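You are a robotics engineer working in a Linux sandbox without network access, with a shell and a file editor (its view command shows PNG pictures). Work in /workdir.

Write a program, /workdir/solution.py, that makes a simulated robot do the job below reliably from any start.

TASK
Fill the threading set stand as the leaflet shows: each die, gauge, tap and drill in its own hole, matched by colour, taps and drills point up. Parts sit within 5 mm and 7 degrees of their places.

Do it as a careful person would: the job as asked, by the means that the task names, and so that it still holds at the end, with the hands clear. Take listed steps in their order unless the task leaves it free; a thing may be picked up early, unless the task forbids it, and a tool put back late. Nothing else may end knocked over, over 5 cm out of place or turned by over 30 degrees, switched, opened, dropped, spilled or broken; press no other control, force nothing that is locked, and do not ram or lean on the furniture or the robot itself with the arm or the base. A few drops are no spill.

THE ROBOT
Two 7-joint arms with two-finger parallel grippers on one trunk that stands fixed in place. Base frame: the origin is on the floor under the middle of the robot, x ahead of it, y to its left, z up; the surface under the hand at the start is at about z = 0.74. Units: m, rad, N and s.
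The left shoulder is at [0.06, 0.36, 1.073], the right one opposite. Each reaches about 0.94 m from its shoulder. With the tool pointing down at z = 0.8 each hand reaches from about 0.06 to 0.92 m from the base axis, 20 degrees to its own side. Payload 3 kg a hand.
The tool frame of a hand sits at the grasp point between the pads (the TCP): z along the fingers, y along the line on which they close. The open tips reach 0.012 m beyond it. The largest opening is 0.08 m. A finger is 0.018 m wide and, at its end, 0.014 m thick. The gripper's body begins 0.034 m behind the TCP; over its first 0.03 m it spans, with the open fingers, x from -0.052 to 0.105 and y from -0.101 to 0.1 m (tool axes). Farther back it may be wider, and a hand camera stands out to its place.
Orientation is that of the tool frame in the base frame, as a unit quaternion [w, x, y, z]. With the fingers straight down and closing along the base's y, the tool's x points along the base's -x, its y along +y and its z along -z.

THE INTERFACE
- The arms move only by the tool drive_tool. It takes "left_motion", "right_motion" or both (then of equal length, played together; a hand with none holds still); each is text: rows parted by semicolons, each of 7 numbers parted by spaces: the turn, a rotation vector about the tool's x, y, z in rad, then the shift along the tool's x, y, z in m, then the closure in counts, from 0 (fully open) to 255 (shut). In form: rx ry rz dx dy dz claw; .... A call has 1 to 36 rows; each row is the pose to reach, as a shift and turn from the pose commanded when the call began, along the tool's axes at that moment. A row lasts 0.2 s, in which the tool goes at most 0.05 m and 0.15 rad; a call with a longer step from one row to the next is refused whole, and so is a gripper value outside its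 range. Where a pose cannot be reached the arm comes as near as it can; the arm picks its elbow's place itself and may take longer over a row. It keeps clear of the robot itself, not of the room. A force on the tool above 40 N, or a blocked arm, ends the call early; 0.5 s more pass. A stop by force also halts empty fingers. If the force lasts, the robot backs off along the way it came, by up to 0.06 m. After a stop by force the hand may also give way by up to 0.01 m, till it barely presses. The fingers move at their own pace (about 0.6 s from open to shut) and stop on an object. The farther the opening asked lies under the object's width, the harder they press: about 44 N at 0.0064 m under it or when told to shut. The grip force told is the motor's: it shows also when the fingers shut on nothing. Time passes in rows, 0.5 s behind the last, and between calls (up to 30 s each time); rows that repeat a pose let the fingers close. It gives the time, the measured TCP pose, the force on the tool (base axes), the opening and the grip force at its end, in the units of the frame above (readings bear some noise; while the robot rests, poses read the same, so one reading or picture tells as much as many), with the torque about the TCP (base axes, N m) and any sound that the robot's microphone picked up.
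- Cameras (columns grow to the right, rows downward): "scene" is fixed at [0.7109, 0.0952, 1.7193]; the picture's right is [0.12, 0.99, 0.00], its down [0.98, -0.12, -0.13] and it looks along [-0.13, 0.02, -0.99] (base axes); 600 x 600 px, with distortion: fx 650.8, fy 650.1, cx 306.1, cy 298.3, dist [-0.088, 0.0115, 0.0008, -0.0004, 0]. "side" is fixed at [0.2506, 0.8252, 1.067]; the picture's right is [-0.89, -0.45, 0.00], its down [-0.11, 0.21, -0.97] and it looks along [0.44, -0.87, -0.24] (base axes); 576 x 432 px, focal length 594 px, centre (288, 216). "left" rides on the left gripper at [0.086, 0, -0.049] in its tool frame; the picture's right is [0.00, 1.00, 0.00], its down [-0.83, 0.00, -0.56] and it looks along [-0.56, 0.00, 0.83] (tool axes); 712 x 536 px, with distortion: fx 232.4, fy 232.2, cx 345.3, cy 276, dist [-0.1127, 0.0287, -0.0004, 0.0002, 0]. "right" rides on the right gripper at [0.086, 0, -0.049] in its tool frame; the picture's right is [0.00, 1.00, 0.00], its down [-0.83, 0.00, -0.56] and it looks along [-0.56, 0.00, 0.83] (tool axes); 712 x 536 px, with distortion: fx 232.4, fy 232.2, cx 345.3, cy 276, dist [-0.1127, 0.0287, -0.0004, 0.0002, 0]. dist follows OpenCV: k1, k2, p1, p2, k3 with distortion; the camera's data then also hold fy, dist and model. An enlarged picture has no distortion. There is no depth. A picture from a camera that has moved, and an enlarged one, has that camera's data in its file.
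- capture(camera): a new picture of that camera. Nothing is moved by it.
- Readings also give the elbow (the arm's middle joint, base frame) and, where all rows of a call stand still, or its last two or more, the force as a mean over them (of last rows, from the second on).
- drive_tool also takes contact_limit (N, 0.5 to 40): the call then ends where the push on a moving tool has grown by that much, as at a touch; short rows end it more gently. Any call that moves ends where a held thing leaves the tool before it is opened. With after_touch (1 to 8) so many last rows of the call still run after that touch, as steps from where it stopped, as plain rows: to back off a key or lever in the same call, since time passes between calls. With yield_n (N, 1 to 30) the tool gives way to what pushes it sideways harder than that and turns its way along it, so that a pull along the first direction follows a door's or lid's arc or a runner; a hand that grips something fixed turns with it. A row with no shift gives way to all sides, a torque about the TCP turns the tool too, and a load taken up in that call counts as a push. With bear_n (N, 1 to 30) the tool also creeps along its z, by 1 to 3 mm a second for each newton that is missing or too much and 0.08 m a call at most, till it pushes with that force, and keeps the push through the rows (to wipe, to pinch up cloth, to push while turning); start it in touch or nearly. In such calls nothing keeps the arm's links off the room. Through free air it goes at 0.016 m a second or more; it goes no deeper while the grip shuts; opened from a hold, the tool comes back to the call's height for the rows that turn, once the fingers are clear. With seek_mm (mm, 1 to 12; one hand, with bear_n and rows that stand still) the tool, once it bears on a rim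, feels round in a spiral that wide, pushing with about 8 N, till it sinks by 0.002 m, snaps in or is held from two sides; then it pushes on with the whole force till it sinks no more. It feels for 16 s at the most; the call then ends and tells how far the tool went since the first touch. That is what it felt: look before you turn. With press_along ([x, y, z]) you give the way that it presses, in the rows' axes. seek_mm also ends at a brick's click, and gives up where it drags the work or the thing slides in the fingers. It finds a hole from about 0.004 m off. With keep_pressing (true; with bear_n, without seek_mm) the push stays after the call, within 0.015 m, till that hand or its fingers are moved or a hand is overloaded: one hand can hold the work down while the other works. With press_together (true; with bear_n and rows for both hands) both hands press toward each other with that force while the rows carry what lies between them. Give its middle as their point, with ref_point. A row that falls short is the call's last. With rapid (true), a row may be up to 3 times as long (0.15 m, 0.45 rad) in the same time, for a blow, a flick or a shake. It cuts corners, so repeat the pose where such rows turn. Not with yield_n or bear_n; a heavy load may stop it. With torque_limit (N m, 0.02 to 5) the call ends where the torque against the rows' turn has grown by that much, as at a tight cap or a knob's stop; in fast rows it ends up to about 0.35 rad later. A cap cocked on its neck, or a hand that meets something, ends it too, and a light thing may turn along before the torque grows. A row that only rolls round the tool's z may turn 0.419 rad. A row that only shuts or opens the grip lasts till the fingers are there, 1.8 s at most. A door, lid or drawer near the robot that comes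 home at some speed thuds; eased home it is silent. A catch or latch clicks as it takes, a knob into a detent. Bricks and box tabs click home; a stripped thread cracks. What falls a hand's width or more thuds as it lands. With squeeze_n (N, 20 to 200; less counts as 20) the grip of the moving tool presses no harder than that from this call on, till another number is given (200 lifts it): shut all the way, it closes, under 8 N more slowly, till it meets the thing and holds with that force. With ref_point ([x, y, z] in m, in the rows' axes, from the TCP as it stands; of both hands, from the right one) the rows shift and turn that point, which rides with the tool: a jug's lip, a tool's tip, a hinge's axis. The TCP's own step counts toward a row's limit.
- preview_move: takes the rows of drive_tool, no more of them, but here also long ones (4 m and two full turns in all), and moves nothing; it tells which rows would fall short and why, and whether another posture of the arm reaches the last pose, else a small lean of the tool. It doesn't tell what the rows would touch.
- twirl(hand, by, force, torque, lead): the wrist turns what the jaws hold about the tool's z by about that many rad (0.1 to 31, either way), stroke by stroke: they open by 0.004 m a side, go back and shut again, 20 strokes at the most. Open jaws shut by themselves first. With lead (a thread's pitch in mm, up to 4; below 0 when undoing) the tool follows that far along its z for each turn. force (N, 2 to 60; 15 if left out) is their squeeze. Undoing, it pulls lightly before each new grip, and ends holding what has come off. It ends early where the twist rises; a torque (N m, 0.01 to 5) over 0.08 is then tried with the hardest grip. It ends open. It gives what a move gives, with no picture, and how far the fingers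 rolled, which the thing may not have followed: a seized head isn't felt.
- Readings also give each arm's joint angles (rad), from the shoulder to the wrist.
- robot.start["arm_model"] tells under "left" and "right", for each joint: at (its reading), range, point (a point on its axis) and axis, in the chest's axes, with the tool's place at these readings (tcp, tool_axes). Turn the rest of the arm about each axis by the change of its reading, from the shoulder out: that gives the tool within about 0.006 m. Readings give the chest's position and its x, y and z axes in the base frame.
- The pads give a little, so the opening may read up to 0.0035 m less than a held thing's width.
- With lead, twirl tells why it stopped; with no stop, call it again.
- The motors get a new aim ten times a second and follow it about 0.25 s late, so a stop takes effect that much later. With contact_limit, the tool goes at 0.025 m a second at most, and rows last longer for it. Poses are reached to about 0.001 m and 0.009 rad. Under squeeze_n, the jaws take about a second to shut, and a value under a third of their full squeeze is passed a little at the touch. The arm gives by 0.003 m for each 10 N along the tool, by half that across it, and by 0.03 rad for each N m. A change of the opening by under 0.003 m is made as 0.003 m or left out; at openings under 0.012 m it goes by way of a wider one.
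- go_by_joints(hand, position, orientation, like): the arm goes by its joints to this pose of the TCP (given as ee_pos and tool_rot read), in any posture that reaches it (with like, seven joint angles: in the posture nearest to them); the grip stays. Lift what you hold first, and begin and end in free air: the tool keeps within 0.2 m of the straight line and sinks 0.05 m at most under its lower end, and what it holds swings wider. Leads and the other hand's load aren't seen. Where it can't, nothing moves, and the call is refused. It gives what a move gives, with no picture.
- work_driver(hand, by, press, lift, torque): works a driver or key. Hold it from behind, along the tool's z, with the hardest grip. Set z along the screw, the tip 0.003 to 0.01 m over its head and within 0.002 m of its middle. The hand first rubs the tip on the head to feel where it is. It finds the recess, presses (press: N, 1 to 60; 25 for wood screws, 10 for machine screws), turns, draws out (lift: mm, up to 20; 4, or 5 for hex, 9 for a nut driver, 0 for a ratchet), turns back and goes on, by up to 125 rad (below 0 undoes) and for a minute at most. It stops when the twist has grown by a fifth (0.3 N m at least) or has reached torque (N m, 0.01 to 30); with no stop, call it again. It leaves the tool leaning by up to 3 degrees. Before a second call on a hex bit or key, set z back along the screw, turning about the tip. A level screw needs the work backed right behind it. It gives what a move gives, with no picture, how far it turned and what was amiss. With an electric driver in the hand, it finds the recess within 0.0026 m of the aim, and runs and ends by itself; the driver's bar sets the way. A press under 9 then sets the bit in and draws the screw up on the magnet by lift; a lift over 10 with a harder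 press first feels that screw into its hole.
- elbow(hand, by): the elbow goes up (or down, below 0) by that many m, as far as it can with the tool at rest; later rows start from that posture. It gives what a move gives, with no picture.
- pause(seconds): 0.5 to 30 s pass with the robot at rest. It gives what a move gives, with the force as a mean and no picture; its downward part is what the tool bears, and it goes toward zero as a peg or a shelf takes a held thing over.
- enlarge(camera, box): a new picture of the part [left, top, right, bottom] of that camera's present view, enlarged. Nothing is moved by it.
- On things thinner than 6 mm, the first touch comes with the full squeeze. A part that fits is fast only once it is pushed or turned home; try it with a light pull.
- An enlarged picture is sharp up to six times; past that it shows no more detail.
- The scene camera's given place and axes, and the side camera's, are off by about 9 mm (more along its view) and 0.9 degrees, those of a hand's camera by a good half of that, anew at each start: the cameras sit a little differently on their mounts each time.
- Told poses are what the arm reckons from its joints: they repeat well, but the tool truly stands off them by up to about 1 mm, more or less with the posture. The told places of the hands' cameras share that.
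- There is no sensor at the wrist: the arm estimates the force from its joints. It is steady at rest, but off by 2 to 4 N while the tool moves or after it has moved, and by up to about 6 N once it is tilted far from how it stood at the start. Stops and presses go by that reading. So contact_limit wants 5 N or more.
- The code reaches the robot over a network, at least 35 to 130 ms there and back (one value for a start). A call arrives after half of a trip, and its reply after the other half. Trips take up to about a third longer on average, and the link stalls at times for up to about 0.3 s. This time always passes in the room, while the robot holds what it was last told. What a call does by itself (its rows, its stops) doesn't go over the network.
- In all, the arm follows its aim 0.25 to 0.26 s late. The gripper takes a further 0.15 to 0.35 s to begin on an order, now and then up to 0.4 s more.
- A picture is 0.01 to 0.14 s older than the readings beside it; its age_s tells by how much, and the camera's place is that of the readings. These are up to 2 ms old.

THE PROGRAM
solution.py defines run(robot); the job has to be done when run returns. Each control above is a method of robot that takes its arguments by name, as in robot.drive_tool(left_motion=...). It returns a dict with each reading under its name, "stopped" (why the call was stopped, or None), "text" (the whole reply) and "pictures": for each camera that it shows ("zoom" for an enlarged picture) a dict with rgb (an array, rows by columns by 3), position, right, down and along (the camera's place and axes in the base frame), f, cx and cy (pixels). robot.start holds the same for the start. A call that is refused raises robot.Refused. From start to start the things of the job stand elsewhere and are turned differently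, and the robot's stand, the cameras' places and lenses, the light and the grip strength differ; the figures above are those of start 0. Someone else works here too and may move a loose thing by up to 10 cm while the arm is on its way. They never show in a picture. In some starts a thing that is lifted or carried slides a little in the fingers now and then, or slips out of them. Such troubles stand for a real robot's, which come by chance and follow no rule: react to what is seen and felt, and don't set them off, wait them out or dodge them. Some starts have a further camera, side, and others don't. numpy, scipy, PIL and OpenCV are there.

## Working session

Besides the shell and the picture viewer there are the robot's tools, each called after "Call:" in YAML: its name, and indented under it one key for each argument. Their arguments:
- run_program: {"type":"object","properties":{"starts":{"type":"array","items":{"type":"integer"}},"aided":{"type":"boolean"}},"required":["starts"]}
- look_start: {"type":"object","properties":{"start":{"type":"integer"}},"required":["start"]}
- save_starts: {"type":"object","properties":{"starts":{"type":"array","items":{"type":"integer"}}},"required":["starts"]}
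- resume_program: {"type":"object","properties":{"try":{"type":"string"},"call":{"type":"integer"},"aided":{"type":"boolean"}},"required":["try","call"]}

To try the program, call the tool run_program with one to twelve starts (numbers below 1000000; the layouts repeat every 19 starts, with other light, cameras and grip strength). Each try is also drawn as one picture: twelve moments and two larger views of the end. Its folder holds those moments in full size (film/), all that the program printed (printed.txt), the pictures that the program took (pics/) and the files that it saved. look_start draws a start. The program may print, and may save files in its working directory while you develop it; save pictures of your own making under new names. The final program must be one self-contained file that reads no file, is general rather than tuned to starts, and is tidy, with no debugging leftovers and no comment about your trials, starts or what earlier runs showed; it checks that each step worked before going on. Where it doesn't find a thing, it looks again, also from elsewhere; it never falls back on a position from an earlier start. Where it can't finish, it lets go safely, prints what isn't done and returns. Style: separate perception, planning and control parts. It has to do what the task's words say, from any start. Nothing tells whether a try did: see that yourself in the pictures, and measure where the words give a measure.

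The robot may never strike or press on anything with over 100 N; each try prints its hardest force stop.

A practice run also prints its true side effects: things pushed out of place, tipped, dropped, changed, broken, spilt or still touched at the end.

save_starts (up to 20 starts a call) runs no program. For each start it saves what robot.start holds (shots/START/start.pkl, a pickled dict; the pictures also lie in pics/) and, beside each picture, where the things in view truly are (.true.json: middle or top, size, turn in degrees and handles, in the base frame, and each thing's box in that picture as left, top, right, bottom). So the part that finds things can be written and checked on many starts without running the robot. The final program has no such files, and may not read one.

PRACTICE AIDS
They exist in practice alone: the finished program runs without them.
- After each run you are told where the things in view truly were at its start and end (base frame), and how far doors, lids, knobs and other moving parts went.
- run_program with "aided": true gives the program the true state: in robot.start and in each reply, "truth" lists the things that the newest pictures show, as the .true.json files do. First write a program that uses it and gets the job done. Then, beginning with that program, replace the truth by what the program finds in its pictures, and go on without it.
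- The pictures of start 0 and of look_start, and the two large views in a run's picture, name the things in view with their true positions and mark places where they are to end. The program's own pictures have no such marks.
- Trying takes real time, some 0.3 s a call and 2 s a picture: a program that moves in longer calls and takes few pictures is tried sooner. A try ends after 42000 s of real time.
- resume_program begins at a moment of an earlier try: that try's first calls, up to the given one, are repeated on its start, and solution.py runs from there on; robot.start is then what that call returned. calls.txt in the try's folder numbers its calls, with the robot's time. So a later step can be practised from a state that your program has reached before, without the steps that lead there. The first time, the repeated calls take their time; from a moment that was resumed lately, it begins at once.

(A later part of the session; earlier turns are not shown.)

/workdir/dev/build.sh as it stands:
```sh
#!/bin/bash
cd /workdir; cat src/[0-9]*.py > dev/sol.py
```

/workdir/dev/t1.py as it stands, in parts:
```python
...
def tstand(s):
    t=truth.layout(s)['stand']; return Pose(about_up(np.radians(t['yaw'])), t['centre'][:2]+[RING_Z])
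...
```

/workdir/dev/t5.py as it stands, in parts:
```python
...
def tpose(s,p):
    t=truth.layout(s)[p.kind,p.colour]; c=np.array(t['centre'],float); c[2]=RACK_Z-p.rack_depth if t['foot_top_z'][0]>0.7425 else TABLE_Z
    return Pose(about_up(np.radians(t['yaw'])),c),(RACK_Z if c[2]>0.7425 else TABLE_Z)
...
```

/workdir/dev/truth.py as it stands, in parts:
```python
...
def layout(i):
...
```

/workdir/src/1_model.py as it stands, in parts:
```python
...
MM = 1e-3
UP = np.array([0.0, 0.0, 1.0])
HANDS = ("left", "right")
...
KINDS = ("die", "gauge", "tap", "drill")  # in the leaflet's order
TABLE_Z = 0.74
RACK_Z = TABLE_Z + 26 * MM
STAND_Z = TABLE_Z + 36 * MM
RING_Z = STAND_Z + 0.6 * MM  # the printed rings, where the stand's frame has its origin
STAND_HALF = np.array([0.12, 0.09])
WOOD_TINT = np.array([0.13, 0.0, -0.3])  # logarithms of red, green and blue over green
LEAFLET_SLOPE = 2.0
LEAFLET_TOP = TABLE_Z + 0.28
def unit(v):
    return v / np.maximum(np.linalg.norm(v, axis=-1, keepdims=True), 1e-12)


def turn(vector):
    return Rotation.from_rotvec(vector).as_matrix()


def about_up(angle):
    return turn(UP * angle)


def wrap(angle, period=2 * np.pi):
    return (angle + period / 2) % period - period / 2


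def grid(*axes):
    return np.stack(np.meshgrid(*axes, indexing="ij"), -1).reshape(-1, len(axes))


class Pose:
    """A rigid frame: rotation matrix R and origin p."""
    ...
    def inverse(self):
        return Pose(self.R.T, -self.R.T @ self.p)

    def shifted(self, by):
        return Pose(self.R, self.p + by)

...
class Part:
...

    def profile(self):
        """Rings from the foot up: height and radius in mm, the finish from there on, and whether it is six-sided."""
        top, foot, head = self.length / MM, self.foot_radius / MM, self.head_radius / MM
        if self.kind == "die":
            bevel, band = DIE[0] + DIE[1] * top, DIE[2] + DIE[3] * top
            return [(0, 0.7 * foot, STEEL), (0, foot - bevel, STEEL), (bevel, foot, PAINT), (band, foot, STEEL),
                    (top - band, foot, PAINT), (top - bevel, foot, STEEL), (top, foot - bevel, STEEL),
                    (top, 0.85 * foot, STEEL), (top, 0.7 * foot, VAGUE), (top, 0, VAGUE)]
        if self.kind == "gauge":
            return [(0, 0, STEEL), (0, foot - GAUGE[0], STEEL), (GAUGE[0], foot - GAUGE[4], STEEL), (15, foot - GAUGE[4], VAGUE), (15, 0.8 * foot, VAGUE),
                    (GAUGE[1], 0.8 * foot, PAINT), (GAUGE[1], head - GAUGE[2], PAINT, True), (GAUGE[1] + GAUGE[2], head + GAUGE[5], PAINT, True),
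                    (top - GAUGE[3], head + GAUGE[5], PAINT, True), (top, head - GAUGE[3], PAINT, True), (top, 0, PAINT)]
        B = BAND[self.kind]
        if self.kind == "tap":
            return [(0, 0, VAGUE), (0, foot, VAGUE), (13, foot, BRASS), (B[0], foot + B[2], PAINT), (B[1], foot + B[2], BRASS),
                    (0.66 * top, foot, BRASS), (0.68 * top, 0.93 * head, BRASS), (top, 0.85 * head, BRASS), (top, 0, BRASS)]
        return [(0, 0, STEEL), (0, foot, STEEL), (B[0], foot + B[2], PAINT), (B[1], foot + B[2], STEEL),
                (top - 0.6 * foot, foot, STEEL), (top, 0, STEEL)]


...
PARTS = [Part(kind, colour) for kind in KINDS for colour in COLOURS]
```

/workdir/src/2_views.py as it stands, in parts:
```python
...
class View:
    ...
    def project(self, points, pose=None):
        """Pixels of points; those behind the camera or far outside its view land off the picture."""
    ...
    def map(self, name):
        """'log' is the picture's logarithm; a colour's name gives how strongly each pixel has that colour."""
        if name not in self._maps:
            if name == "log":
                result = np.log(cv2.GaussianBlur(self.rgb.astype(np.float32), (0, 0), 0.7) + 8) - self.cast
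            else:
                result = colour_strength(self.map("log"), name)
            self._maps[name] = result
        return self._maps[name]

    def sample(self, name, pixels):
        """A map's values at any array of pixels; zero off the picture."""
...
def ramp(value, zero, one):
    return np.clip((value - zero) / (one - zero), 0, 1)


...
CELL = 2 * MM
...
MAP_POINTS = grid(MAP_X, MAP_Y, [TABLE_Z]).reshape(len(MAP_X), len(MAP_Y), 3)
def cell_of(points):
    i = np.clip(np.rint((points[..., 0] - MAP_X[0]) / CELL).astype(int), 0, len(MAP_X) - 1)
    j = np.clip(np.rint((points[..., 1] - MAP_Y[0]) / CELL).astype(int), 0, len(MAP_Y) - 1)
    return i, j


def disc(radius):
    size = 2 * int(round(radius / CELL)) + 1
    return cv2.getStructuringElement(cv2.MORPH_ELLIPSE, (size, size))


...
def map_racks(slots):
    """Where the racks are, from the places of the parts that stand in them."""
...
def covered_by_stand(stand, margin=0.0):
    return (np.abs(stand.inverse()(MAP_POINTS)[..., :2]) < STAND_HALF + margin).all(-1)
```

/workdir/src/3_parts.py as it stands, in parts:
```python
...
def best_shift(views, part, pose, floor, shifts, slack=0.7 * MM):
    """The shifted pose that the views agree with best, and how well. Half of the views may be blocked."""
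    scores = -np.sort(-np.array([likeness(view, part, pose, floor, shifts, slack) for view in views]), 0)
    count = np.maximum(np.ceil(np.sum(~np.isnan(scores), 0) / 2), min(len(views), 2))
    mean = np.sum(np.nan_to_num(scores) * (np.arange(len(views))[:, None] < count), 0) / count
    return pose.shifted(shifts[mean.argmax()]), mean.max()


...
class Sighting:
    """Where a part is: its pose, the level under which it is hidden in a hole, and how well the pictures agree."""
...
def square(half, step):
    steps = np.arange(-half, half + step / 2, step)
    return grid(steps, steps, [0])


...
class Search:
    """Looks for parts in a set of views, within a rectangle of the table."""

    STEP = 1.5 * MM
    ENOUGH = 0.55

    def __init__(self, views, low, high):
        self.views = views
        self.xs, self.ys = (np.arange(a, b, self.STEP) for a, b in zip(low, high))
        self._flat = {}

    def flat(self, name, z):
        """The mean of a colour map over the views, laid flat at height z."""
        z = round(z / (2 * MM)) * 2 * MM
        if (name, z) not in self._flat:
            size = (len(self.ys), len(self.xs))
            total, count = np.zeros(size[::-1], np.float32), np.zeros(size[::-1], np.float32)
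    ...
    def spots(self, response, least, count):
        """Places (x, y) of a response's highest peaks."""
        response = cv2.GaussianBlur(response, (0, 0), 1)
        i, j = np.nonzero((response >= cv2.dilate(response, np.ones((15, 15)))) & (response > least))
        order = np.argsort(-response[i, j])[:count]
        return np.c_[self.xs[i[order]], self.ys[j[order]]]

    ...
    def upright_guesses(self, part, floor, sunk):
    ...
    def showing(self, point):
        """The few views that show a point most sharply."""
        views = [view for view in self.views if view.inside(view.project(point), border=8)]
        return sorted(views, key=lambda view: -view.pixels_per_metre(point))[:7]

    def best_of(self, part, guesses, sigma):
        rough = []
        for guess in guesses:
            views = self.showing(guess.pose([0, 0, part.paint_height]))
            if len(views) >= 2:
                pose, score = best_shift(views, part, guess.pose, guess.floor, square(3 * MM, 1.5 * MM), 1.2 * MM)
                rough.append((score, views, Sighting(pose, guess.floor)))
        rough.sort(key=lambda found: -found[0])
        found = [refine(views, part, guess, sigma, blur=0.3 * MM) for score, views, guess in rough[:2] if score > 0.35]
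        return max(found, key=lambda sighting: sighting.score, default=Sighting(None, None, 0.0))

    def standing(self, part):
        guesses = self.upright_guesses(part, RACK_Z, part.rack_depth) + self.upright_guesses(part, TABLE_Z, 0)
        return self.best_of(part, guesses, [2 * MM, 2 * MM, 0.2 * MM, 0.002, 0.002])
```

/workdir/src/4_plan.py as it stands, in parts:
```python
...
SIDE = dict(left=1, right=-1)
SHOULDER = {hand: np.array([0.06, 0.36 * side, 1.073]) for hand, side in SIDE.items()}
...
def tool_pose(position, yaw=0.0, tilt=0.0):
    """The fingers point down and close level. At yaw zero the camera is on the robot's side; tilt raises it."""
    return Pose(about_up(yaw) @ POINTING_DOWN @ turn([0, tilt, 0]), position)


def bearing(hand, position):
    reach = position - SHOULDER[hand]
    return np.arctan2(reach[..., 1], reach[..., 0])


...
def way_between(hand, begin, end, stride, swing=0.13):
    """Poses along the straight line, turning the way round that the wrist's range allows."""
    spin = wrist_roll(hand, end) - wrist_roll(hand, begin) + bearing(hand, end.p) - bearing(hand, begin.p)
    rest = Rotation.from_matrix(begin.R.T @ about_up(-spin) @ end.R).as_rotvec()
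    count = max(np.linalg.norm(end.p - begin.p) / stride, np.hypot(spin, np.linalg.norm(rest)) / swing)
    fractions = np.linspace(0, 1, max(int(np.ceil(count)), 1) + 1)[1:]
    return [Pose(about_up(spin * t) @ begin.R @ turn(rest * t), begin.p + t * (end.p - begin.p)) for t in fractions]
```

```bash
cd /workdir; python3 - <<'EOF'
s=open('src/2_views.py').read()
s=s.replace("(0, 0), 0.7) + 8)","(0, 0), 0.7) + 14)")
open('src/2_views.py','w').write(s)
s=open('src/1_model.py').read()
s=s.replace("[0.13, 0.0, -0.3]","[0.125, 0.0, -0.29]")
s=s.replace('''    def profile(self):''','''    def radius_at(self, height):
        """The outer radius, a gauge's corners included."""
        wide = self.head_radius * (1.155 if self.kind == "gauge" else 1)
        return np.where(height > (20 * MM if self.kind == "gauge" else 0.6 * self.length), wide, self.foot_radius)

    def spine(self, pose):
        """Points along the axis and the radius at each."""
        heights = np.linspace(0, self.length, int(self.length / (3 * MM)) + 2)
        return pose(heights[:, None] * UP), self.radius_at(heights)

    def profile(self):''')
open('src/1_model.py','w').write(s)
s=open('src/3_parts.py').read()
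i=s.index('    def standing(self, part):')
s=s[:i]+'''    def standing(self, part):
        supports = [(RACK_Z, part.rack_depth)] + [(TABLE_Z, 0)] * (part.kind in ("die", "gauge"))
        return [guess for floor, sunk in supports for guess in self.upright_guesses(part, floor, sunk)]

    def fallen(self, part):
        """Guesses for a part that lies or leans anywhere."""
        levels = TABLE_Z + np.arange(4, 64, 4) * MM
        paint = np.array([cv2.GaussianBlur(self.flat(part.colour, z), (0, 0), 1.5) for z in levels])
        seeds = []
        for x, y in self.spots(cv2.morphologyEx(paint.max(0), cv2.MORPH_TOPHAT, np.ones((21, 21))), 0.35, 40):
            column = paint[:, np.abs(self.xs - x).argmin(), np.abs(self.ys - y).argmin()]
            high = column > 0.95 * column.max()
            seeds.append(np.array([x, y, levels[high].mean()]))
        seeds = [seed for seed in seeds if self.unexplained(seed)][:8]
        if part.kind != "die":
            return [guess for seed in seeds for guess in self.directions(part, seed)]
        flat = [guess for floor in (TABLE_Z, TABLE_Z + 14 * MM, RACK_Z, STAND_Z, STAND_Z + 6 * MM)
                for guess in self.upright_guesses(part, floor, 0)]
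        on_edge = [lying_pose(np.array([np.cos(a), np.sin(a), 0]), seed, part.paint_height)
                   for seed in seeds[:3] for a in np.radians(np.arange(0, 180, 15))]
        return [Sighting(pose, 0.0) for pose in [guess.pose for guess in flat] + on_edge]

    def directions(self, part, seed):
        """The best ways that a slender part can run through a spot of its paint."""
        yaw, pitch = grid(np.radians(np.arange(0, 360, 3)), np.radians(np.arange(-45, 80, 5))).T
        axes = np.c_[np.cos(yaw) * np.cos(pitch), np.sin(yaw) * np.cos(pitch), np.sin(pitch)]
        views = self.showing(seed)[:5]
        heights = np.linspace(2 * MM, part.length - 2 * MM, 16)
        painted = heights > 21 * MM if part.kind == "gauge" else np.abs(heights - part.paint_height) < 5 * MM
        metal = "brass" if part.kind == "tap" else "steel"
        found = []
        for at in part.paint_height + np.arange(-20, 21, 5) * MM if part.kind == "gauge" else [part.paint_height]:
            points = seed + axes[:, None] * (heights - at)[:, None]
            points = points[possible := points[..., 2].min(1) > TABLE_Z - 2 * MM]
            score = np.zeros(len(points))
            for view in views:
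                side = unit(np.cross(axes[possible][:, None], points - view.pose.p)) * (part.head_radius + 3 * MM)
                for name, which in ((part.colour, painted), (metal, ~painted)):
                    on, left, right = (np.minimum(view.sample(name, view.project((points + k * side)[:, which])), 1)
                                       for k in (0, -1, 1))
                    score += (on - 0.35 * (left + right)).sum(1)
            for _ in range(2 * bool(len(points))):
                axis = axes[possible][score.argmax()]
                found.append((score.max(), axis, at))
                score[axes[possible] @ axis > 0.9] = -np.inf
        found.sort(key=lambda entry: -entry[0])
        return [Sighting(lying_pose(axis, seed, at), 0.0) for _, axis, at in found[:3]]

    def unexplained(self, point):
        """Is this neither on a part already found, nor on a ring of the stand, nor on the leaflet?"""
        local = self.stand.inverse()(point)
        on_ring = any(abs(np.linalg.norm((local - part.hole)[:2]) - part.ring_radius + MM) < 3 * MM
                      for part in PARTS) and abs(local[2]) < 2.5 * MM
        on_part = any(np.min(np.linalg.norm(points - point, axis=1) - radii) < 2 * MM
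                      for points, radii in (part.spine(seen.pose) for part, seen in self.found.items()))
        return not on_ring and not on_part and self.leaflet.inverse()(point)[0] < 5 * MM

    def find(self, expected):
        """Sightings of the parts in expected, which maps each to a list of places to try first."""
        firm, loose = [2 * MM, 2 * MM, 0.2 * MM, 0.002, 0.002], [4 * MM] * 3 + [0.15, 0.15]
        stages = ((lambda part: expected[part], firm, self.SURE),
                  (lambda part: expected[part] + self.standing(part), firm, self.SURE),
                  (lambda part: expected[part] + self.standing(part) + self.fallen(part), loose, self.ENOUGH))
        for guesses, sigma, least in stages:
            sightings = {part: self.best_of(part, guesses(part), sigma) for part in expected if part not in self.found}
            for part, seen in sorted(sightings.items(), key=lambda entry: -entry[1].score):
                if seen.score >= least and self.free(part, seen):
                    self.found[part] = seen
        return self.found

    def free(self, part, sighting):
        middle = sighting.pose([0, 0, part.paint_height])
        return all(np.linalg.norm(seen.pose([0, 0, other.paint_height]) - middle) > (8 + 20 * (other.colour == part.colour)) * MM
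                   or np.min(np.linalg.norm(other.spine(seen.pose)[0] - middle, axis=1)) > 8 * MM
                   for other, seen in self.found.items())


def lying_pose(axis, point, height):
    """The frame of a part with this axis and a level y, whose point at that height over its foot is given."""
    y = unit(np.cross(UP, axis))
    return Pose(np.column_stack([np.cross(y, axis), y, axis]), point - axis * height)
'''
s=s.replace('''    ENOUGH = 0.55

    def __init__(self, views, low, high):
        self.views = views
''','''    SURE, ENOUGH = 0.62, 0.5

    def __init__(self, views, low, high, stand, leaflet, found=()):
        self.views, self.stand, self.leaflet, self.found = views, stand, leaflet, dict(found)
''')
s=s.replace('''            if len(views) >= 2:
                pose, score = best_shift(views, part, guess.pose, guess.floor, square(3 * MM, 1.5 * MM), 1.2 * MM)
                rough.append((score, views, Sighting(pose, guess.floor)))
''','''            if len(views) >= 2 and self.free(part, guess):
                shifts = square(3 * MM, 1.5 * MM) if guess.floor else grid(*[np.arange(-4, 4.1, 2) * MM] * 3)
                pose, score = best_shift(views, part, guess.pose, guess.floor, shifts, 1.2 * MM)
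                rough.append((score, views, Sighting(pose, guess.floor)))
''').replace("rough[:2] if score > 0.35]","rough[:3] if score > 0.3]")
open('src/3_parts.py','w').write(s)

s=open('src/4_plan.py').read()
s+='''

def hand_points(opening):
    """Points on the hand's underside in the tool frame, and which of them are on the fingers."""
    pad = opening / MM / 2
    finger = np.concatenate([grid([-x, 0, x], np.linspace(pad + inner, pad + outer, 3), [z]) for x, inner, outer, z in
                             ((7, 0, 14, 12), (9, 0, 15, 10), (10, 0, 18, -6), (12, 4, 23, -15), (13, 8, 27, -23))])
    across_hand, across_camera = np.linspace(-101, 101, 25), [-15, -5, 5, 15]
    circle = np.array([[np.cos(a), np.sin(a), 0] for a in np.radians(np.arange(0, 360, 10))])
    body = [grid([-14, -5, 5, 14], across_hand, [-34]), grid([-23, 23], across_hand, [-46, -100]),
            grid([-52, -42, -32], across_camera, [-44]), grid([-52], across_camera, [-62, -81])]
    body += [grid([x], across_camera, [z]) for x, z in ((87, -45), (93, -52), (99, -60), (105, -67), (78, -51), (69, -58),
                                                        (60, -66), (50, -72), (40, -80), (95, -74), (86, -80))]
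    body += [circle * radius + UP * z for radius, z in ((38, -98), (50, -100), (62, -112), (62, -150), (62, -200))]
    points = np.concatenate([finger, finger * [1, -1, 1]] + body) * MM
    return points, np.arange(len(points)) < 2 * len(finger)


class Bench:
    """What is known of the table: the stand, the leaflet, the racks, other clutter and where each part is."""

    def __init__(self, stand, leaflet):
        self.stand, self.leaflet = stand, leaflet
        self.clutter = self.racks = np.zeros(MAP_POINTS.shape[:2], bool)
        self.parts = {}

    def seat(self, part, hole_of=None):
        """The part as it stands in its own hole, or in that of another."""
        owner = hole_of or part
        foot = self.stand(owner.hole) + UP * (STAND_Z - RING_Z - owner.hole_depth)
        return Sighting(Pose(p=foot), STAND_Z)

    def seated(self, part):
        seen = self.parts.get(part)
        if seen is None:
            return False
        off = seen.pose.p - self.seat(part).pose.p
        return np.hypot(*off[:2]) < 3 * MM and abs(off[2]) < 2 * MM and seen.pose.axis[2] > np.cos(np.radians(5))

    def ground(self, clutter_height):
        ground = np.full(self.racks.shape, TABLE_Z, np.float32)
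        ground[self.clutter & (cv2.dilate(self.racks.astype(np.uint8), disc(22 * MM)) == 0)] += clutter_height
        return ground

    def obstacles(self, without=None, parts=None):
        return Obstacles(self, without, self.parts if parts is None else parts)


class Obstacles:
    """Height maps of everything but one part: a tight one that must be kept, and two roomier ones that should be."""

    def __init__(self, bench, without, parts):
        known = np.clip(TABLE_Z + LEAFLET_SLOPE * bench.leaflet.inverse()(MAP_POINTS)[..., 0], TABLE_Z, LEAFLET_TOP)
        known = np.maximum(known, np.maximum(bench.racks * RACK_Z, covered_by_stand(bench.stand) * STAND_Z))
        known = known.astype(np.float32)
        clutter = bench.clutter & (cv2.dilate(bench.racks.astype(np.uint8), disc(22 * MM)) == 0)
        clutter = (clutter & ~covered_by_stand(bench.stand, 20 * MM)).astype(np.uint8)
        for part, seen in parts.items():
            points, radii = part.spine(seen.pose)
            rise = np.sqrt(max(1 - seen.pose.axis[2] ** 2, 0))
            for point, radius in zip(points, radii):
                i, j = cell_of(point)
                if part is without:
                    cv2.circle(clutter, (int(j), int(i)), int((radius + 28 * MM) / CELL), 0, -1)
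                    continue
                shape = disc(radius)
                reach = len(shape) // 2
                patch = known[max(i - reach, 0):i + reach + 1, max(j - reach, 0):j + reach + 1]
                if patch.shape == shape.shape:
                    np.maximum(patch, shape * np.float32(point[2] + radius * rise), out=patch)
        self.tight = cv2.dilate(np.maximum(known, clutter * np.float32(TABLE_Z + 30 * MM)), disc(4 * MM))
        doubtful = np.maximum(known, clutter * np.float32(TABLE_Z + 70 * MM))
        self.roomy = [cv2.dilate(doubtful, disc(margin)) for margin in (10 * MM, 20 * MM)]


def wrist_centres(hand, R, p):
    """Where the wrist is when the arm stretches towards these tool poses."""
    z = R[..., 2]
    flange = p - 0.207 * z
    back = SHOULDER[hand] - flange
    return flange + 0.088 * unit(back - np.sum(back * z, -1, keepdims=True) * z)


def stretch(hand, R, p):
    """How far the wrist is short of the arm's full reach."""
    return 0.7194 - np.linalg.norm(wrist_centres(hand, R, p) - SHOULDER[hand], axis=-1)


def stacked(poses):
    return np.array([pose.R for pose in poses]), np.array([pose.p for pose in poses])


def in_room(hand, R, p, points):
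    """Points of the tool frame at each pose, followed by a few under the wrist."""
    under = np.array([[0, 0, -70], [50, 0, -50], [-50, 0, -50], [0, 50, -50], [0, -50, -50]]) * MM
    return np.concatenate([points @ R.transpose(0, 2, 1) + p[:, None], wrist_centres(hand, R, p)[:, None] + under], 1)


def pose_costs(hand, R, p, opening, obstacles):
    """How awkward each tool pose is for reach, wrist and room; infinite where it cannot be had."""
    spare = np.minimum(stretch(hand, R, p), stretch(hand, R, p + UP * 0.08))
    roll = np.abs(wrap(np.arctan2(-R[:, 0, 1], R[:, 1, 1]) - bearing(hand, p) + SIDE[hand] * np.pi / 4))
    cost = np.full(len(p), np.inf)
    good = (spare > 10 * MM) & (spare < 0.46) & (roll < 2.65) & (R[:, 2, 2] < -0.5)
    if good.any():
        points, fingers = hand_points(opening)
        points = in_room(hand, R[good], p[good], points)
        fingers = np.r_[fingers, np.zeros(points.shape[1] - len(fingers), bool)]
        cells, z = cell_of(points), points[..., 2]
        clear = np.all(z - obstacles.tight[cells] > np.where(fingers, 0.5 * MM, 3 * MM), 1)
        crowding = sum(weight * ramp(z - roomy[cells], np.where(fingers, 0, 10 * MM), -5 * MM).max(1)
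                       for weight, roomy in zip((2.0, 0.7), obstacles.roomy))
        awkward = (2 * ramp(spare[good], 50 * MM, 10 * MM) ** 2 + ramp(roll[good], 2.2, 2.65) + 0.08 * roll[good]
                   + 0.5 * ramp(-SIDE[hand] * p[good, 1], 0.0, 0.25))
        cost[good] = np.where(clear, crowding + awkward, np.inf)
    return cost


def spun(pose, centre, angles):
    """The pose turned about the vertical through centre by each angle, as stacked rotations and origins."""
    turns = turn(np.outer(angles, UP))
    return turns @ pose.R, turns @ (pose.p - centre) + centre


SPINS = np.radians(np.arange(0, 360, 5))


def opening_for(part):
    return 2 * float(part.radius_at(part.length)) + 11 * MM


def tip_drop(tilt):
    """How far the fingers' lowest corner lies under the TCP."""
    return max(12 * np.cos(tilt) + 7 * abs(np.sin(tilt)), 10 * np.cos(tilt) + 9 * abs(np.sin(tilt))) * MM


def grasps(part, seen):
    """Families of grasps as (extra cost, tool poses); within a family the part sits alike in the hand."""
    families = []
    if seen.upright:
        spins = np.radians(np.arange(0, 360, 60)) if part.kind == "gauge" else SPINS
        lean = 0 if part.kind != "die" else part.foot_radius * np.sqrt(1 - seen.pose.axis[2] ** 2)
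        for tilt in np.radians([0, 10, 20, 30, 40, 50, -10, -20, -30, -40]):
            if part.kind == "die":
                heights = [(max(0.3 * part.length - 6 * MM * abs(tilt), 2 * MM, lean / 2) + tip_drop(tilt), 0)] * int(abs(tilt) < 0.6)
            else:
                heights = [(part.length - 20 * MM, 0), (part.length - 11 * MM, 0.5)]
            for height, extra in heights:
                local = tool_pose(UP * height, 0, tilt)
                families.append((extra + abs(tilt) * (2.5 if tilt > 0 else 3.5),
                                 [seen.pose @ Pose(about_up(spin)) @ local for spin in spins]))
        return families
    heading = np.arctan2(seen.pose.axis[1], seen.pose.axis[0])
    pitch = np.arcsin(seen.pose.axis[2])
    options = [(heading + flip, 0.0, share * part.length, abs(share - 0.55))
               for flip in (0, np.pi) for share in (0.55, 0.4, 0.7, 0.25, 0.85)]
    options += [(heading, np.radians(tilt), max(part.length - back, part.length / 2), abs(tilt - 45) / 20)
                for tilt in (45, 38, 30) for back in (16 * MM, 26 * MM)]
    for yaw, tilt, height, extra in options:
        on_axis = seen.pose(UP * height)
        radius = float(part.radius_at(height)) * (0.866 if part.kind == "gauge" else 1)
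        rise = max(tip_drop(tilt) - radius + 1.3 * MM + 9 * MM * abs(np.sin(pitch)) * 0, 0)
        families.append((1 + extra, [tool_pose(on_axis + UP * rise, yaw, tilt)]))
    return families


class Goal:
    """Where a part is to be put: in a hole of the stand (hole_of tells whose) or on the bare table."""

    def __init__(self, place, hole_of=None):
        self.place, self.hole_of = place, hole_of

    def tools(self, part, held):
        """Tool poses that put the part there, given its pose in the tool frame; stacked."""
        target = self.place.pose
        if not self.place.upright:
            return stacked([target @ Pose(about_up(spin)) @ held.inverse() for spin in [self.level_spin(held)]])
        tool = target @ held.inverse()
        if part.kind == "die":
            lowest = tool(hand_points(0.03)[0])[:, 2].min()
            tool = tool.shifted(UP * np.clip(self.place.floor + MM - lowest, 0, 16 * MM))
        return spun(tool, target.p, SPINS)

    def level_spin(self, held):
        """The spin about its axis that leaves the hand above a lying part."""
        back = self.place.pose.R.T @ UP
        fingers = -held.R[2]
        return np.arctan2(back[1], back[0]) - np.arctan2(fingers[1], fingers[0])


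class Leg:
    """One pick and put by one hand."""

    def __init__(self, cost, hand, pick, put, goal):
        self.cost, self.hand, self.pick, self.put, self.goal = cost, hand, pick, put, goal


def legs(part, seen, goal, obstacles):
    """The ways to bring a part from where it is to the goal in one go, best first."""
    found = []
    for extra, picks in grasps(part, seen):
        R, p = stacked(picks)
        for hand in HANDS:
            pick_costs = pose_costs(hand, R, p, opening_for(part), obstacles)
            if not np.isfinite(pick_costs.min()):
                continue
            put_R, put_p = goal.tools(part, picks[pick_costs.argmin()].inverse() @ seen.pose)
            put_costs = pose_costs(hand, put_R, put_p, opening_for(part) - 3 * MM, obstacles)
            if np.isfinite(put_costs.min()):
                put = Pose(put_R[put_costs.argmin()], put_p[put_costs.argmin()])
                found.append(Leg(extra + pick_costs.min() + put_costs.min(), hand, picks[pick_costs.argmin()], put, goal))
    return sorted(found, key=lambda leg: leg.cost)


def clear_spot(bench, obstacles, hand):
    """The roomiest place on the bare table within easy reach of both hands, rather on this hand's side."""
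    room = cv2.distanceTransform((obstacles.roomy[0] <= TABLE_Z + MM).astype(np.uint8), cv2.DIST_L2, 5) * CELL
    far = np.linalg.norm(MAP_POINTS - [0.48, 0.1 * SIDE[hand], TABLE_Z], axis=-1)
    return MAP_POINTS.reshape(-1, 3)[np.argmax(np.minimum(room, 0.13) - 0.4 * far)]


def stopovers(bench, part, seen, obstacles, parts):
    """Places to set a part down on the way: upright ones, and for a lying part also lying ones."""
    spot = clear_spot(bench, obstacles, "left" if seen.pose.p[1] > 0 else "right")
    taken = [other.pose.p for other in parts.values()]
    upright = [Goal(bench.seat(part, other), other) for other in PARTS
               if part.kind != "die" and other is not part and other.kind != "die"
               and 0 <= other.foot_radius - part.foot_radius < 2.7 * MM
               and all(np.linalg.norm((bench.stand(other.hole) - foot)[:2]) > 8 * MM for foot in taken)]
    if part.kind == "die" or part.foot_radius > 0.07 * part.length:
        upright.append(Goal(Sighting(Pose(p=spot), TABLE_Z)))
    radius = float(part.head_radius)
    lying = [Goal(Sighting(lying_pose(about_up(angle)[:, 0], spot + UP * radius, 0.7 * part.length), 0.0))
             for angle in np.radians(np.arange(0, 360, 45)) if not seen.upright]
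    return upright, lying


def plan(bench, part, parts=None, stopover=True):
    """First legs of the ways to get a part into its hole, best first, each with the cost of the whole way."""
    parts = bench.parts if parts is None else parts
    seen, obstacles = parts[part], bench.obstacles(part, parts)
    home = Goal(bench.seat(part), part)
    direct = legs(part, seen, home, obstacles)
    if not stopover or direct and direct[0].cost < 6:
        return direct
    upright, lying = stopovers(bench, part, seen, obstacles, parts)

    def by_way_of(start, onward):
        found = []
        for goal, rest in onward:
            for leg in legs(part, start, goal, obstacles)[:3]:
                leg.cost += rest + 4
                found.append(leg)
        return found

    def with_cost(goals, ways):
        costs = [min([leg.cost for leg in ways(goal.place)], default=np.inf) for goal in goals]
        return sorted([entry for entry in zip(goals, costs) if np.isfinite(entry[1])], key=lambda entry: entry[1])

    upright = with_cost(upright, lambda place: legs(part, place, home, obstacles))
    lying = with_cost(lying, lambda place: legs(part, place, home, obstacles) + by_way_of(place, upright[:3]))
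    return sorted(direct + by_way_of(seen, upright + lying), key=lambda leg: leg.cost)


def best_order(bench, parts):
    """The order in which these parts stand least in each other's way."""
    costs = {}

    def cost(part, before):
        if (part, before) not in costs:
            places = {**bench.parts, **{other: bench.seat(other) for other in before}}
            costs[part, before] = min([leg.cost for leg in plan(bench, part, places, stopover=False)], default=12)
        return costs[part, before]

    return list(min(itertools.permutations(parts),
                    key=lambda order: sum(cost(part, frozenset(order[:k])) for k, part in enumerate(order))))


def route(hand, begin, end, opening, obstacles, load=None, floor=0.0):
    """Waypoints up, across at the lowest level with room to spare, and down; load is points carried by the tool."""
    points = hand_points(opening)[0] if load is None else np.r_[hand_points(opening)[0], load]
    best = (np.inf, None)
    for pull in (0.0, 0.08, 0.16):
        ends = [Pose(pose.R, [pose.p[0], pose.p[1], 0]) for pose in (begin, end)]
        way = way_between(hand, *ends, 1.0, 0.3)
        middle = [way_between(hand, *ends, np.linalg.norm(ends[1].p - ends[0].p) / 1.99 + 1e-6, 9)[0].shifted([-pull, 0, 0])]
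        corners = [ends[0]] + middle * (pull > 0) + [ends[1]]
        way = [pose for a, b in zip(corners, corners[1:]) for pose in way_between(hand, a, b, 8 * MM, 0.07)]
        R, p = stacked(way)
        swept = in_room(hand, R, p + UP * begin.p[2], points) - UP * begin.p[2]
        z = max((obstacles.roomy[0][cell_of(swept)] - swept[..., 2]).max() + 14 * MM, floor, min(begin.p[2], end.p[2]))
        short = max(5 * MM - stretch(hand, R, p + UP * z).min(), 0)
        if z + 0.3 * pull + 20 * short < best[0]:
            lifted = [pose.shifted(UP * max(z, low)) for pose, low in
                      zip(corners, [begin.p[2] * (begin.p[2] < z + 0.02)] + [z] * (pull > 0) + [end.p[2]])]
            if begin.p[2] >= z + 0.02:
                lifted = lifted[1:]
            best = (z + 0.3 * pull + 20 * short, lifted + [end])
    return best[1]
'''
open('src/4_plan.py','w').write(s)
EOF
dev/build.sh; cat > dev/t11.py <<'EOF'
from t5 import *
LEAF={0:.84,3:.937,4:.825,11:.947,18:.953,10:.943,8:.828,17:.889}
def bench_of(s):
    St=tstand(s); o=truth.layout(s)
    far=max(max(t['centre'][0] for k,t in o.items() if k!='stand')+0.05, St(grid([-.12,.12],[-.09,.09],[0]))[:,0].max()+0.02)
    b=Bench(St,Pose(None,[LEAF.get(s,far),0,TABLE_Z]))
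    for p in PARTS:
        P,fl=tpose(s,p); b.parts[p]=Sighting(P,fl)
    if s==3: b.parts[PARTS[7]]=Sighting(lying_pose(np.array([0,1.,0]),np.array([.777,.426,.75]),.039),0)
    b.racks=map_racks([x.pose.p for x in b.parts.values() if x.floor>0.75])
    return b
def desc(l): 
    t=np.degrees(np.arcsin(l.pick.R[2,0])); return '%s%.0f/%.1f'%(l.hand[0],t,l.cost)
if __name__=='__main__':
  for s in map(int,sys.argv[1:]):
    b=bench_of(s); t=time.time(); out=[]
    for kind in KINDS:
        for p in best_order(b,[p for p in PARTS if p.kind==kind]):
            txt=p.colour[0]+':'
            for k in range(3):
                L_=plan(b,p)
                if not L_: txt+='NONE'; break
                txt+=desc(L_[0]); b.parts[p]=L_[0].goal.place
                if L_[0].goal.hole_of is p: break
                txt+='>'+(L_[0].goal.hole_of.name if L_[0].goal.hole_of else 'table')+'>'
            out.append(txt); b.parts[p]=b.seat(p)
        out.append('|')
    print(s,round(time.time()-t),' '.join(out),flush=True)
EOF
cd dev; python3 t11.py 0 1 2 3 4 5 6 7 8 9 > o1.txt 2>&1 & python3 t11.py 10 11 12 13 14 15 16 17 18 > o2.txt 2>&1; wait; cat o1.txt o2.txt
```

```text
0 18 g:l0/0.4 y:l0/0.2 b:l0/0.1 r:l0/0.0 | r:l0/1.3 g:l0/0.0 b:l10/0.9 y:l0/0.5 | y:r-10/1.9 b:l0/1.4 r:l0/0.9 g:l0/0.7 | b:r0/0.1 r:r0/0.1 g:l0/0.0 y:l0/0.0 |
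1 17 g:r0/0.3 y:l0/0.5 b:l0/0.5 r:l0/0.1 | b:r0/0.8 g:l0/0.7 y:l0/0.5 r:r10/0.7 | b:l0/1.4 g:r0/0.6 y:r0/1.2 r:l0/1.0 | b:r0/0.0 r:r0/0.0 g:l0/0.1 y:l0/0.6 |
2 18 b:l0/0.5 g:r0/0.2 y:r0/0.2 r:l0/0.1 | r:r10/1.3 b:r-10/0.7 g:l-10/1.5 y:l0/0.5 | y:r-20/2.4 b:l-10/1.4 r:l0/1.1 g:r0/0.4 | b:r10/1.1 r:r10/0.6 g:l20/1.4 y:l0/0.0 |
3 15 r:l10/0.9 g:l20/1.5 y:l30/1.7 b:l-20/1.4 | y:l10/0.7 b:l-10/1.7 g:l45/1.8 r:l0/0.7 | b:l-20/1.3 r:l0/0.6 g:l10/1.1 y:r-10/1.3 | r:r20/1.6 b:r-10/0.9 g:l20/1.1 y:l20/1.1 |
4 19 g:r0/0.2 y:r0/0.1 b:l0/0.1 r:l0/0.1 | b:r0/0.7 y:l0/0.6 g:l0/1.0 r:r10/0.6 | b:l0/1.4 g:r0/0.7 y:r-10/1.2 r:l0/1.0 | b:r0/0.0 r:r0/0.0 g:l0/0.2 y:l0/0.2 |
5 19 g:r0/0.2 y:r0/0.0 b:l0/0.6 r:l0/0.2 | b:r0/0.8 g:l0/0.8 y:l0/0.6 r:l0/0.5 | b:l0/1.4 r:l0/0.9 g:r0/0.6 y:r0/1.5 | b:r0/0.2 r:r0/0.1 g:l0/0.0 y:l0/0.0 |
6 17 b:l0/0.5 g:l0/0.9 y:r0/0.0 r:l0/0.0 | r:r0/1.3 g:l0/0.7 y:l0/0.7 b:r-10/0.7 | y:r-10/1.4 b:l-10/1.4 r:l0/0.3 g:r0/0.5 | b:r0/0.0 r:r0/0.1 g:l0/0.0 y:l0/0.1 |
7 19 b:l0/0.3 g:r0/0.2 y:r0/0.2 r:l0/0.1 | b:r0/0.8 g:l0/0.8 y:l0/0.5 r:l0/0.5 | y:r-10/1.2 b:l0/1.4 r:l0/1.0 g:r10/0.6 | r:r0/0.0 g:l0/0.2 y:l0/0.2 b:r0/0.0 |
8 18 g:l0/0.2 y:l0/0.1 b:l0/0.1 r:l0/0.1 | b:l0/0.8 r:l10/0.6 g:l0/0.1 y:l0/0.5 | b:l0/1.4 g:l0/0.7 y:r-10/1.6 r:l0/1.0 | r:r-10/1.1 g:l0/0.0 y:l0/0.0 b:l-10/1.1 |
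9 16 b:l0/0.3 g:r0/0.2 y:r0/0.0 r:r0/0.3 | b:r0/0.8 r:r10/0.6 g:l-10/0.9 y:l0/0.7 | b:l0/1.4 r:l0/0.9 g:r0/1.3 y:r0/1.4 | b:r0/0.1 r:r0/0.1 g:l0/0.4 y:l10/0.6 |
10 15 r:l0/0.4 g:l20/1.7 y:r0/0.1 b:l0/0.1 | b:r-10/1.6 y:l0/0.5 g:l20/1.2 r:l-10/1.6 | g:l30/2.8 y:r0/1.6 b:l-20/1.9 r:l-10/1.4 | r:r40/3.0 b:r30/1.9 g:l20/1.2 y:l20/1.8 |
11 13 r:l10/0.8 b:l0/0.1 g:r0/0.2 y:r0/0.1 | y:l0/0.5 g:l30/2.5 r:r0/1.3 b:r-10/0.8 | g:r-10/0.8 y:r30/2.2 b:l-20/1.9 r:l30/2.4 | r:r20/1.4 b:r40/2.0 g:NONE y:l30/1.8 |
12 17 g:r0/0.3 y:l0/0.4 b:l0/0.1 r:l0/0.1 | b:r0/0.7 y:l10/0.7 g:l0/0.2 r:r10/0.6 | b:l0/1.5 g:r0/0.7 y:r0/1.2 r:l0/1.0 | b:r0/0.4 r:r0/0.0 g:l10/0.8 y:l-10/1.2 |
13 17 g:l0/0.3 y:l0/0.1 b:l0/0.1 r:l0/0.1 | b:l0/0.9 y:l0/0.5 r:l10/0.6 g:l10/2.0 | b:l0/1.4 g:l0/0.7 y:r0/1.6 r:l0/0.9 | b:r0/0.6 r:r10/1.0 g:l0/0.0 y:l0/0.0 |
14 16 r:l0/0.1 b:l0/0.0 g:r0/0.2 y:l0/0.2 | y:l0/0.5 r:r10/1.5 b:l10/0.9 g:l0/0.0 | y:l-20/2.8 b:l-10/1.4 r:l0/0.3 g:r0/0.5 | r:r20/1.4 b:l20/1.6 g:l-10/0.6 y:l0/0.5 |
15 18 b:l0/0.1 g:l0/0.5 y:r0/0.1 r:l0/0.1 | y:l0/0.5 b:r10/1.3 g:l0/0.0 r:r10/0.8 | b:l0/1.3 r:l0/0.9 g:l0/0.9 y:r0/1.6 | g:l0/0.0 y:l0/0.0 b:r0/0.3 r:r10/0.9 |
16 18 g:r0/0.3 y:r0/0.1 b:l0/0.1 r:l0/0.1 | g:l0/1.2 r:r10/1.4 b:r-10/0.9 y:l0/0.5 | b:l0/1.4 g:l10/1.0 y:r0/1.5 r:l0/1.0 | g:l0/0.0 y:l0/0.0 b:r10/0.8 r:r20/1.3 |
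17 17 g:r0/0.5 y:l0/0.3 b:l0/0.5 r:l0/0.1 | b:r10/1.5 r:r10/0.8 g:l0/0.8 y:l0/0.5 | y:r-10/1.6 b:l0/1.4 r:l0/0.9 g:r0/0.9 | r:r10/0.7 g:l0/0.0 y:l0/0.0 b:r10/0.9 |
18 15 b:l0/0.1 r:l0/0.0 g:r0/0.1 y:l0/0.4 | y:l10/0.7 b:r-30/3.6 r:r-20/1.5 g:l-20/1.3 | y:r-30/11.7>red tap>l20/2.8 b:l-20/1.9 r:l20/1.9 g:r20/1.1 | r:r40/2.6 g:l40/2.3 y:l-30/2.0 b:NONE |
```

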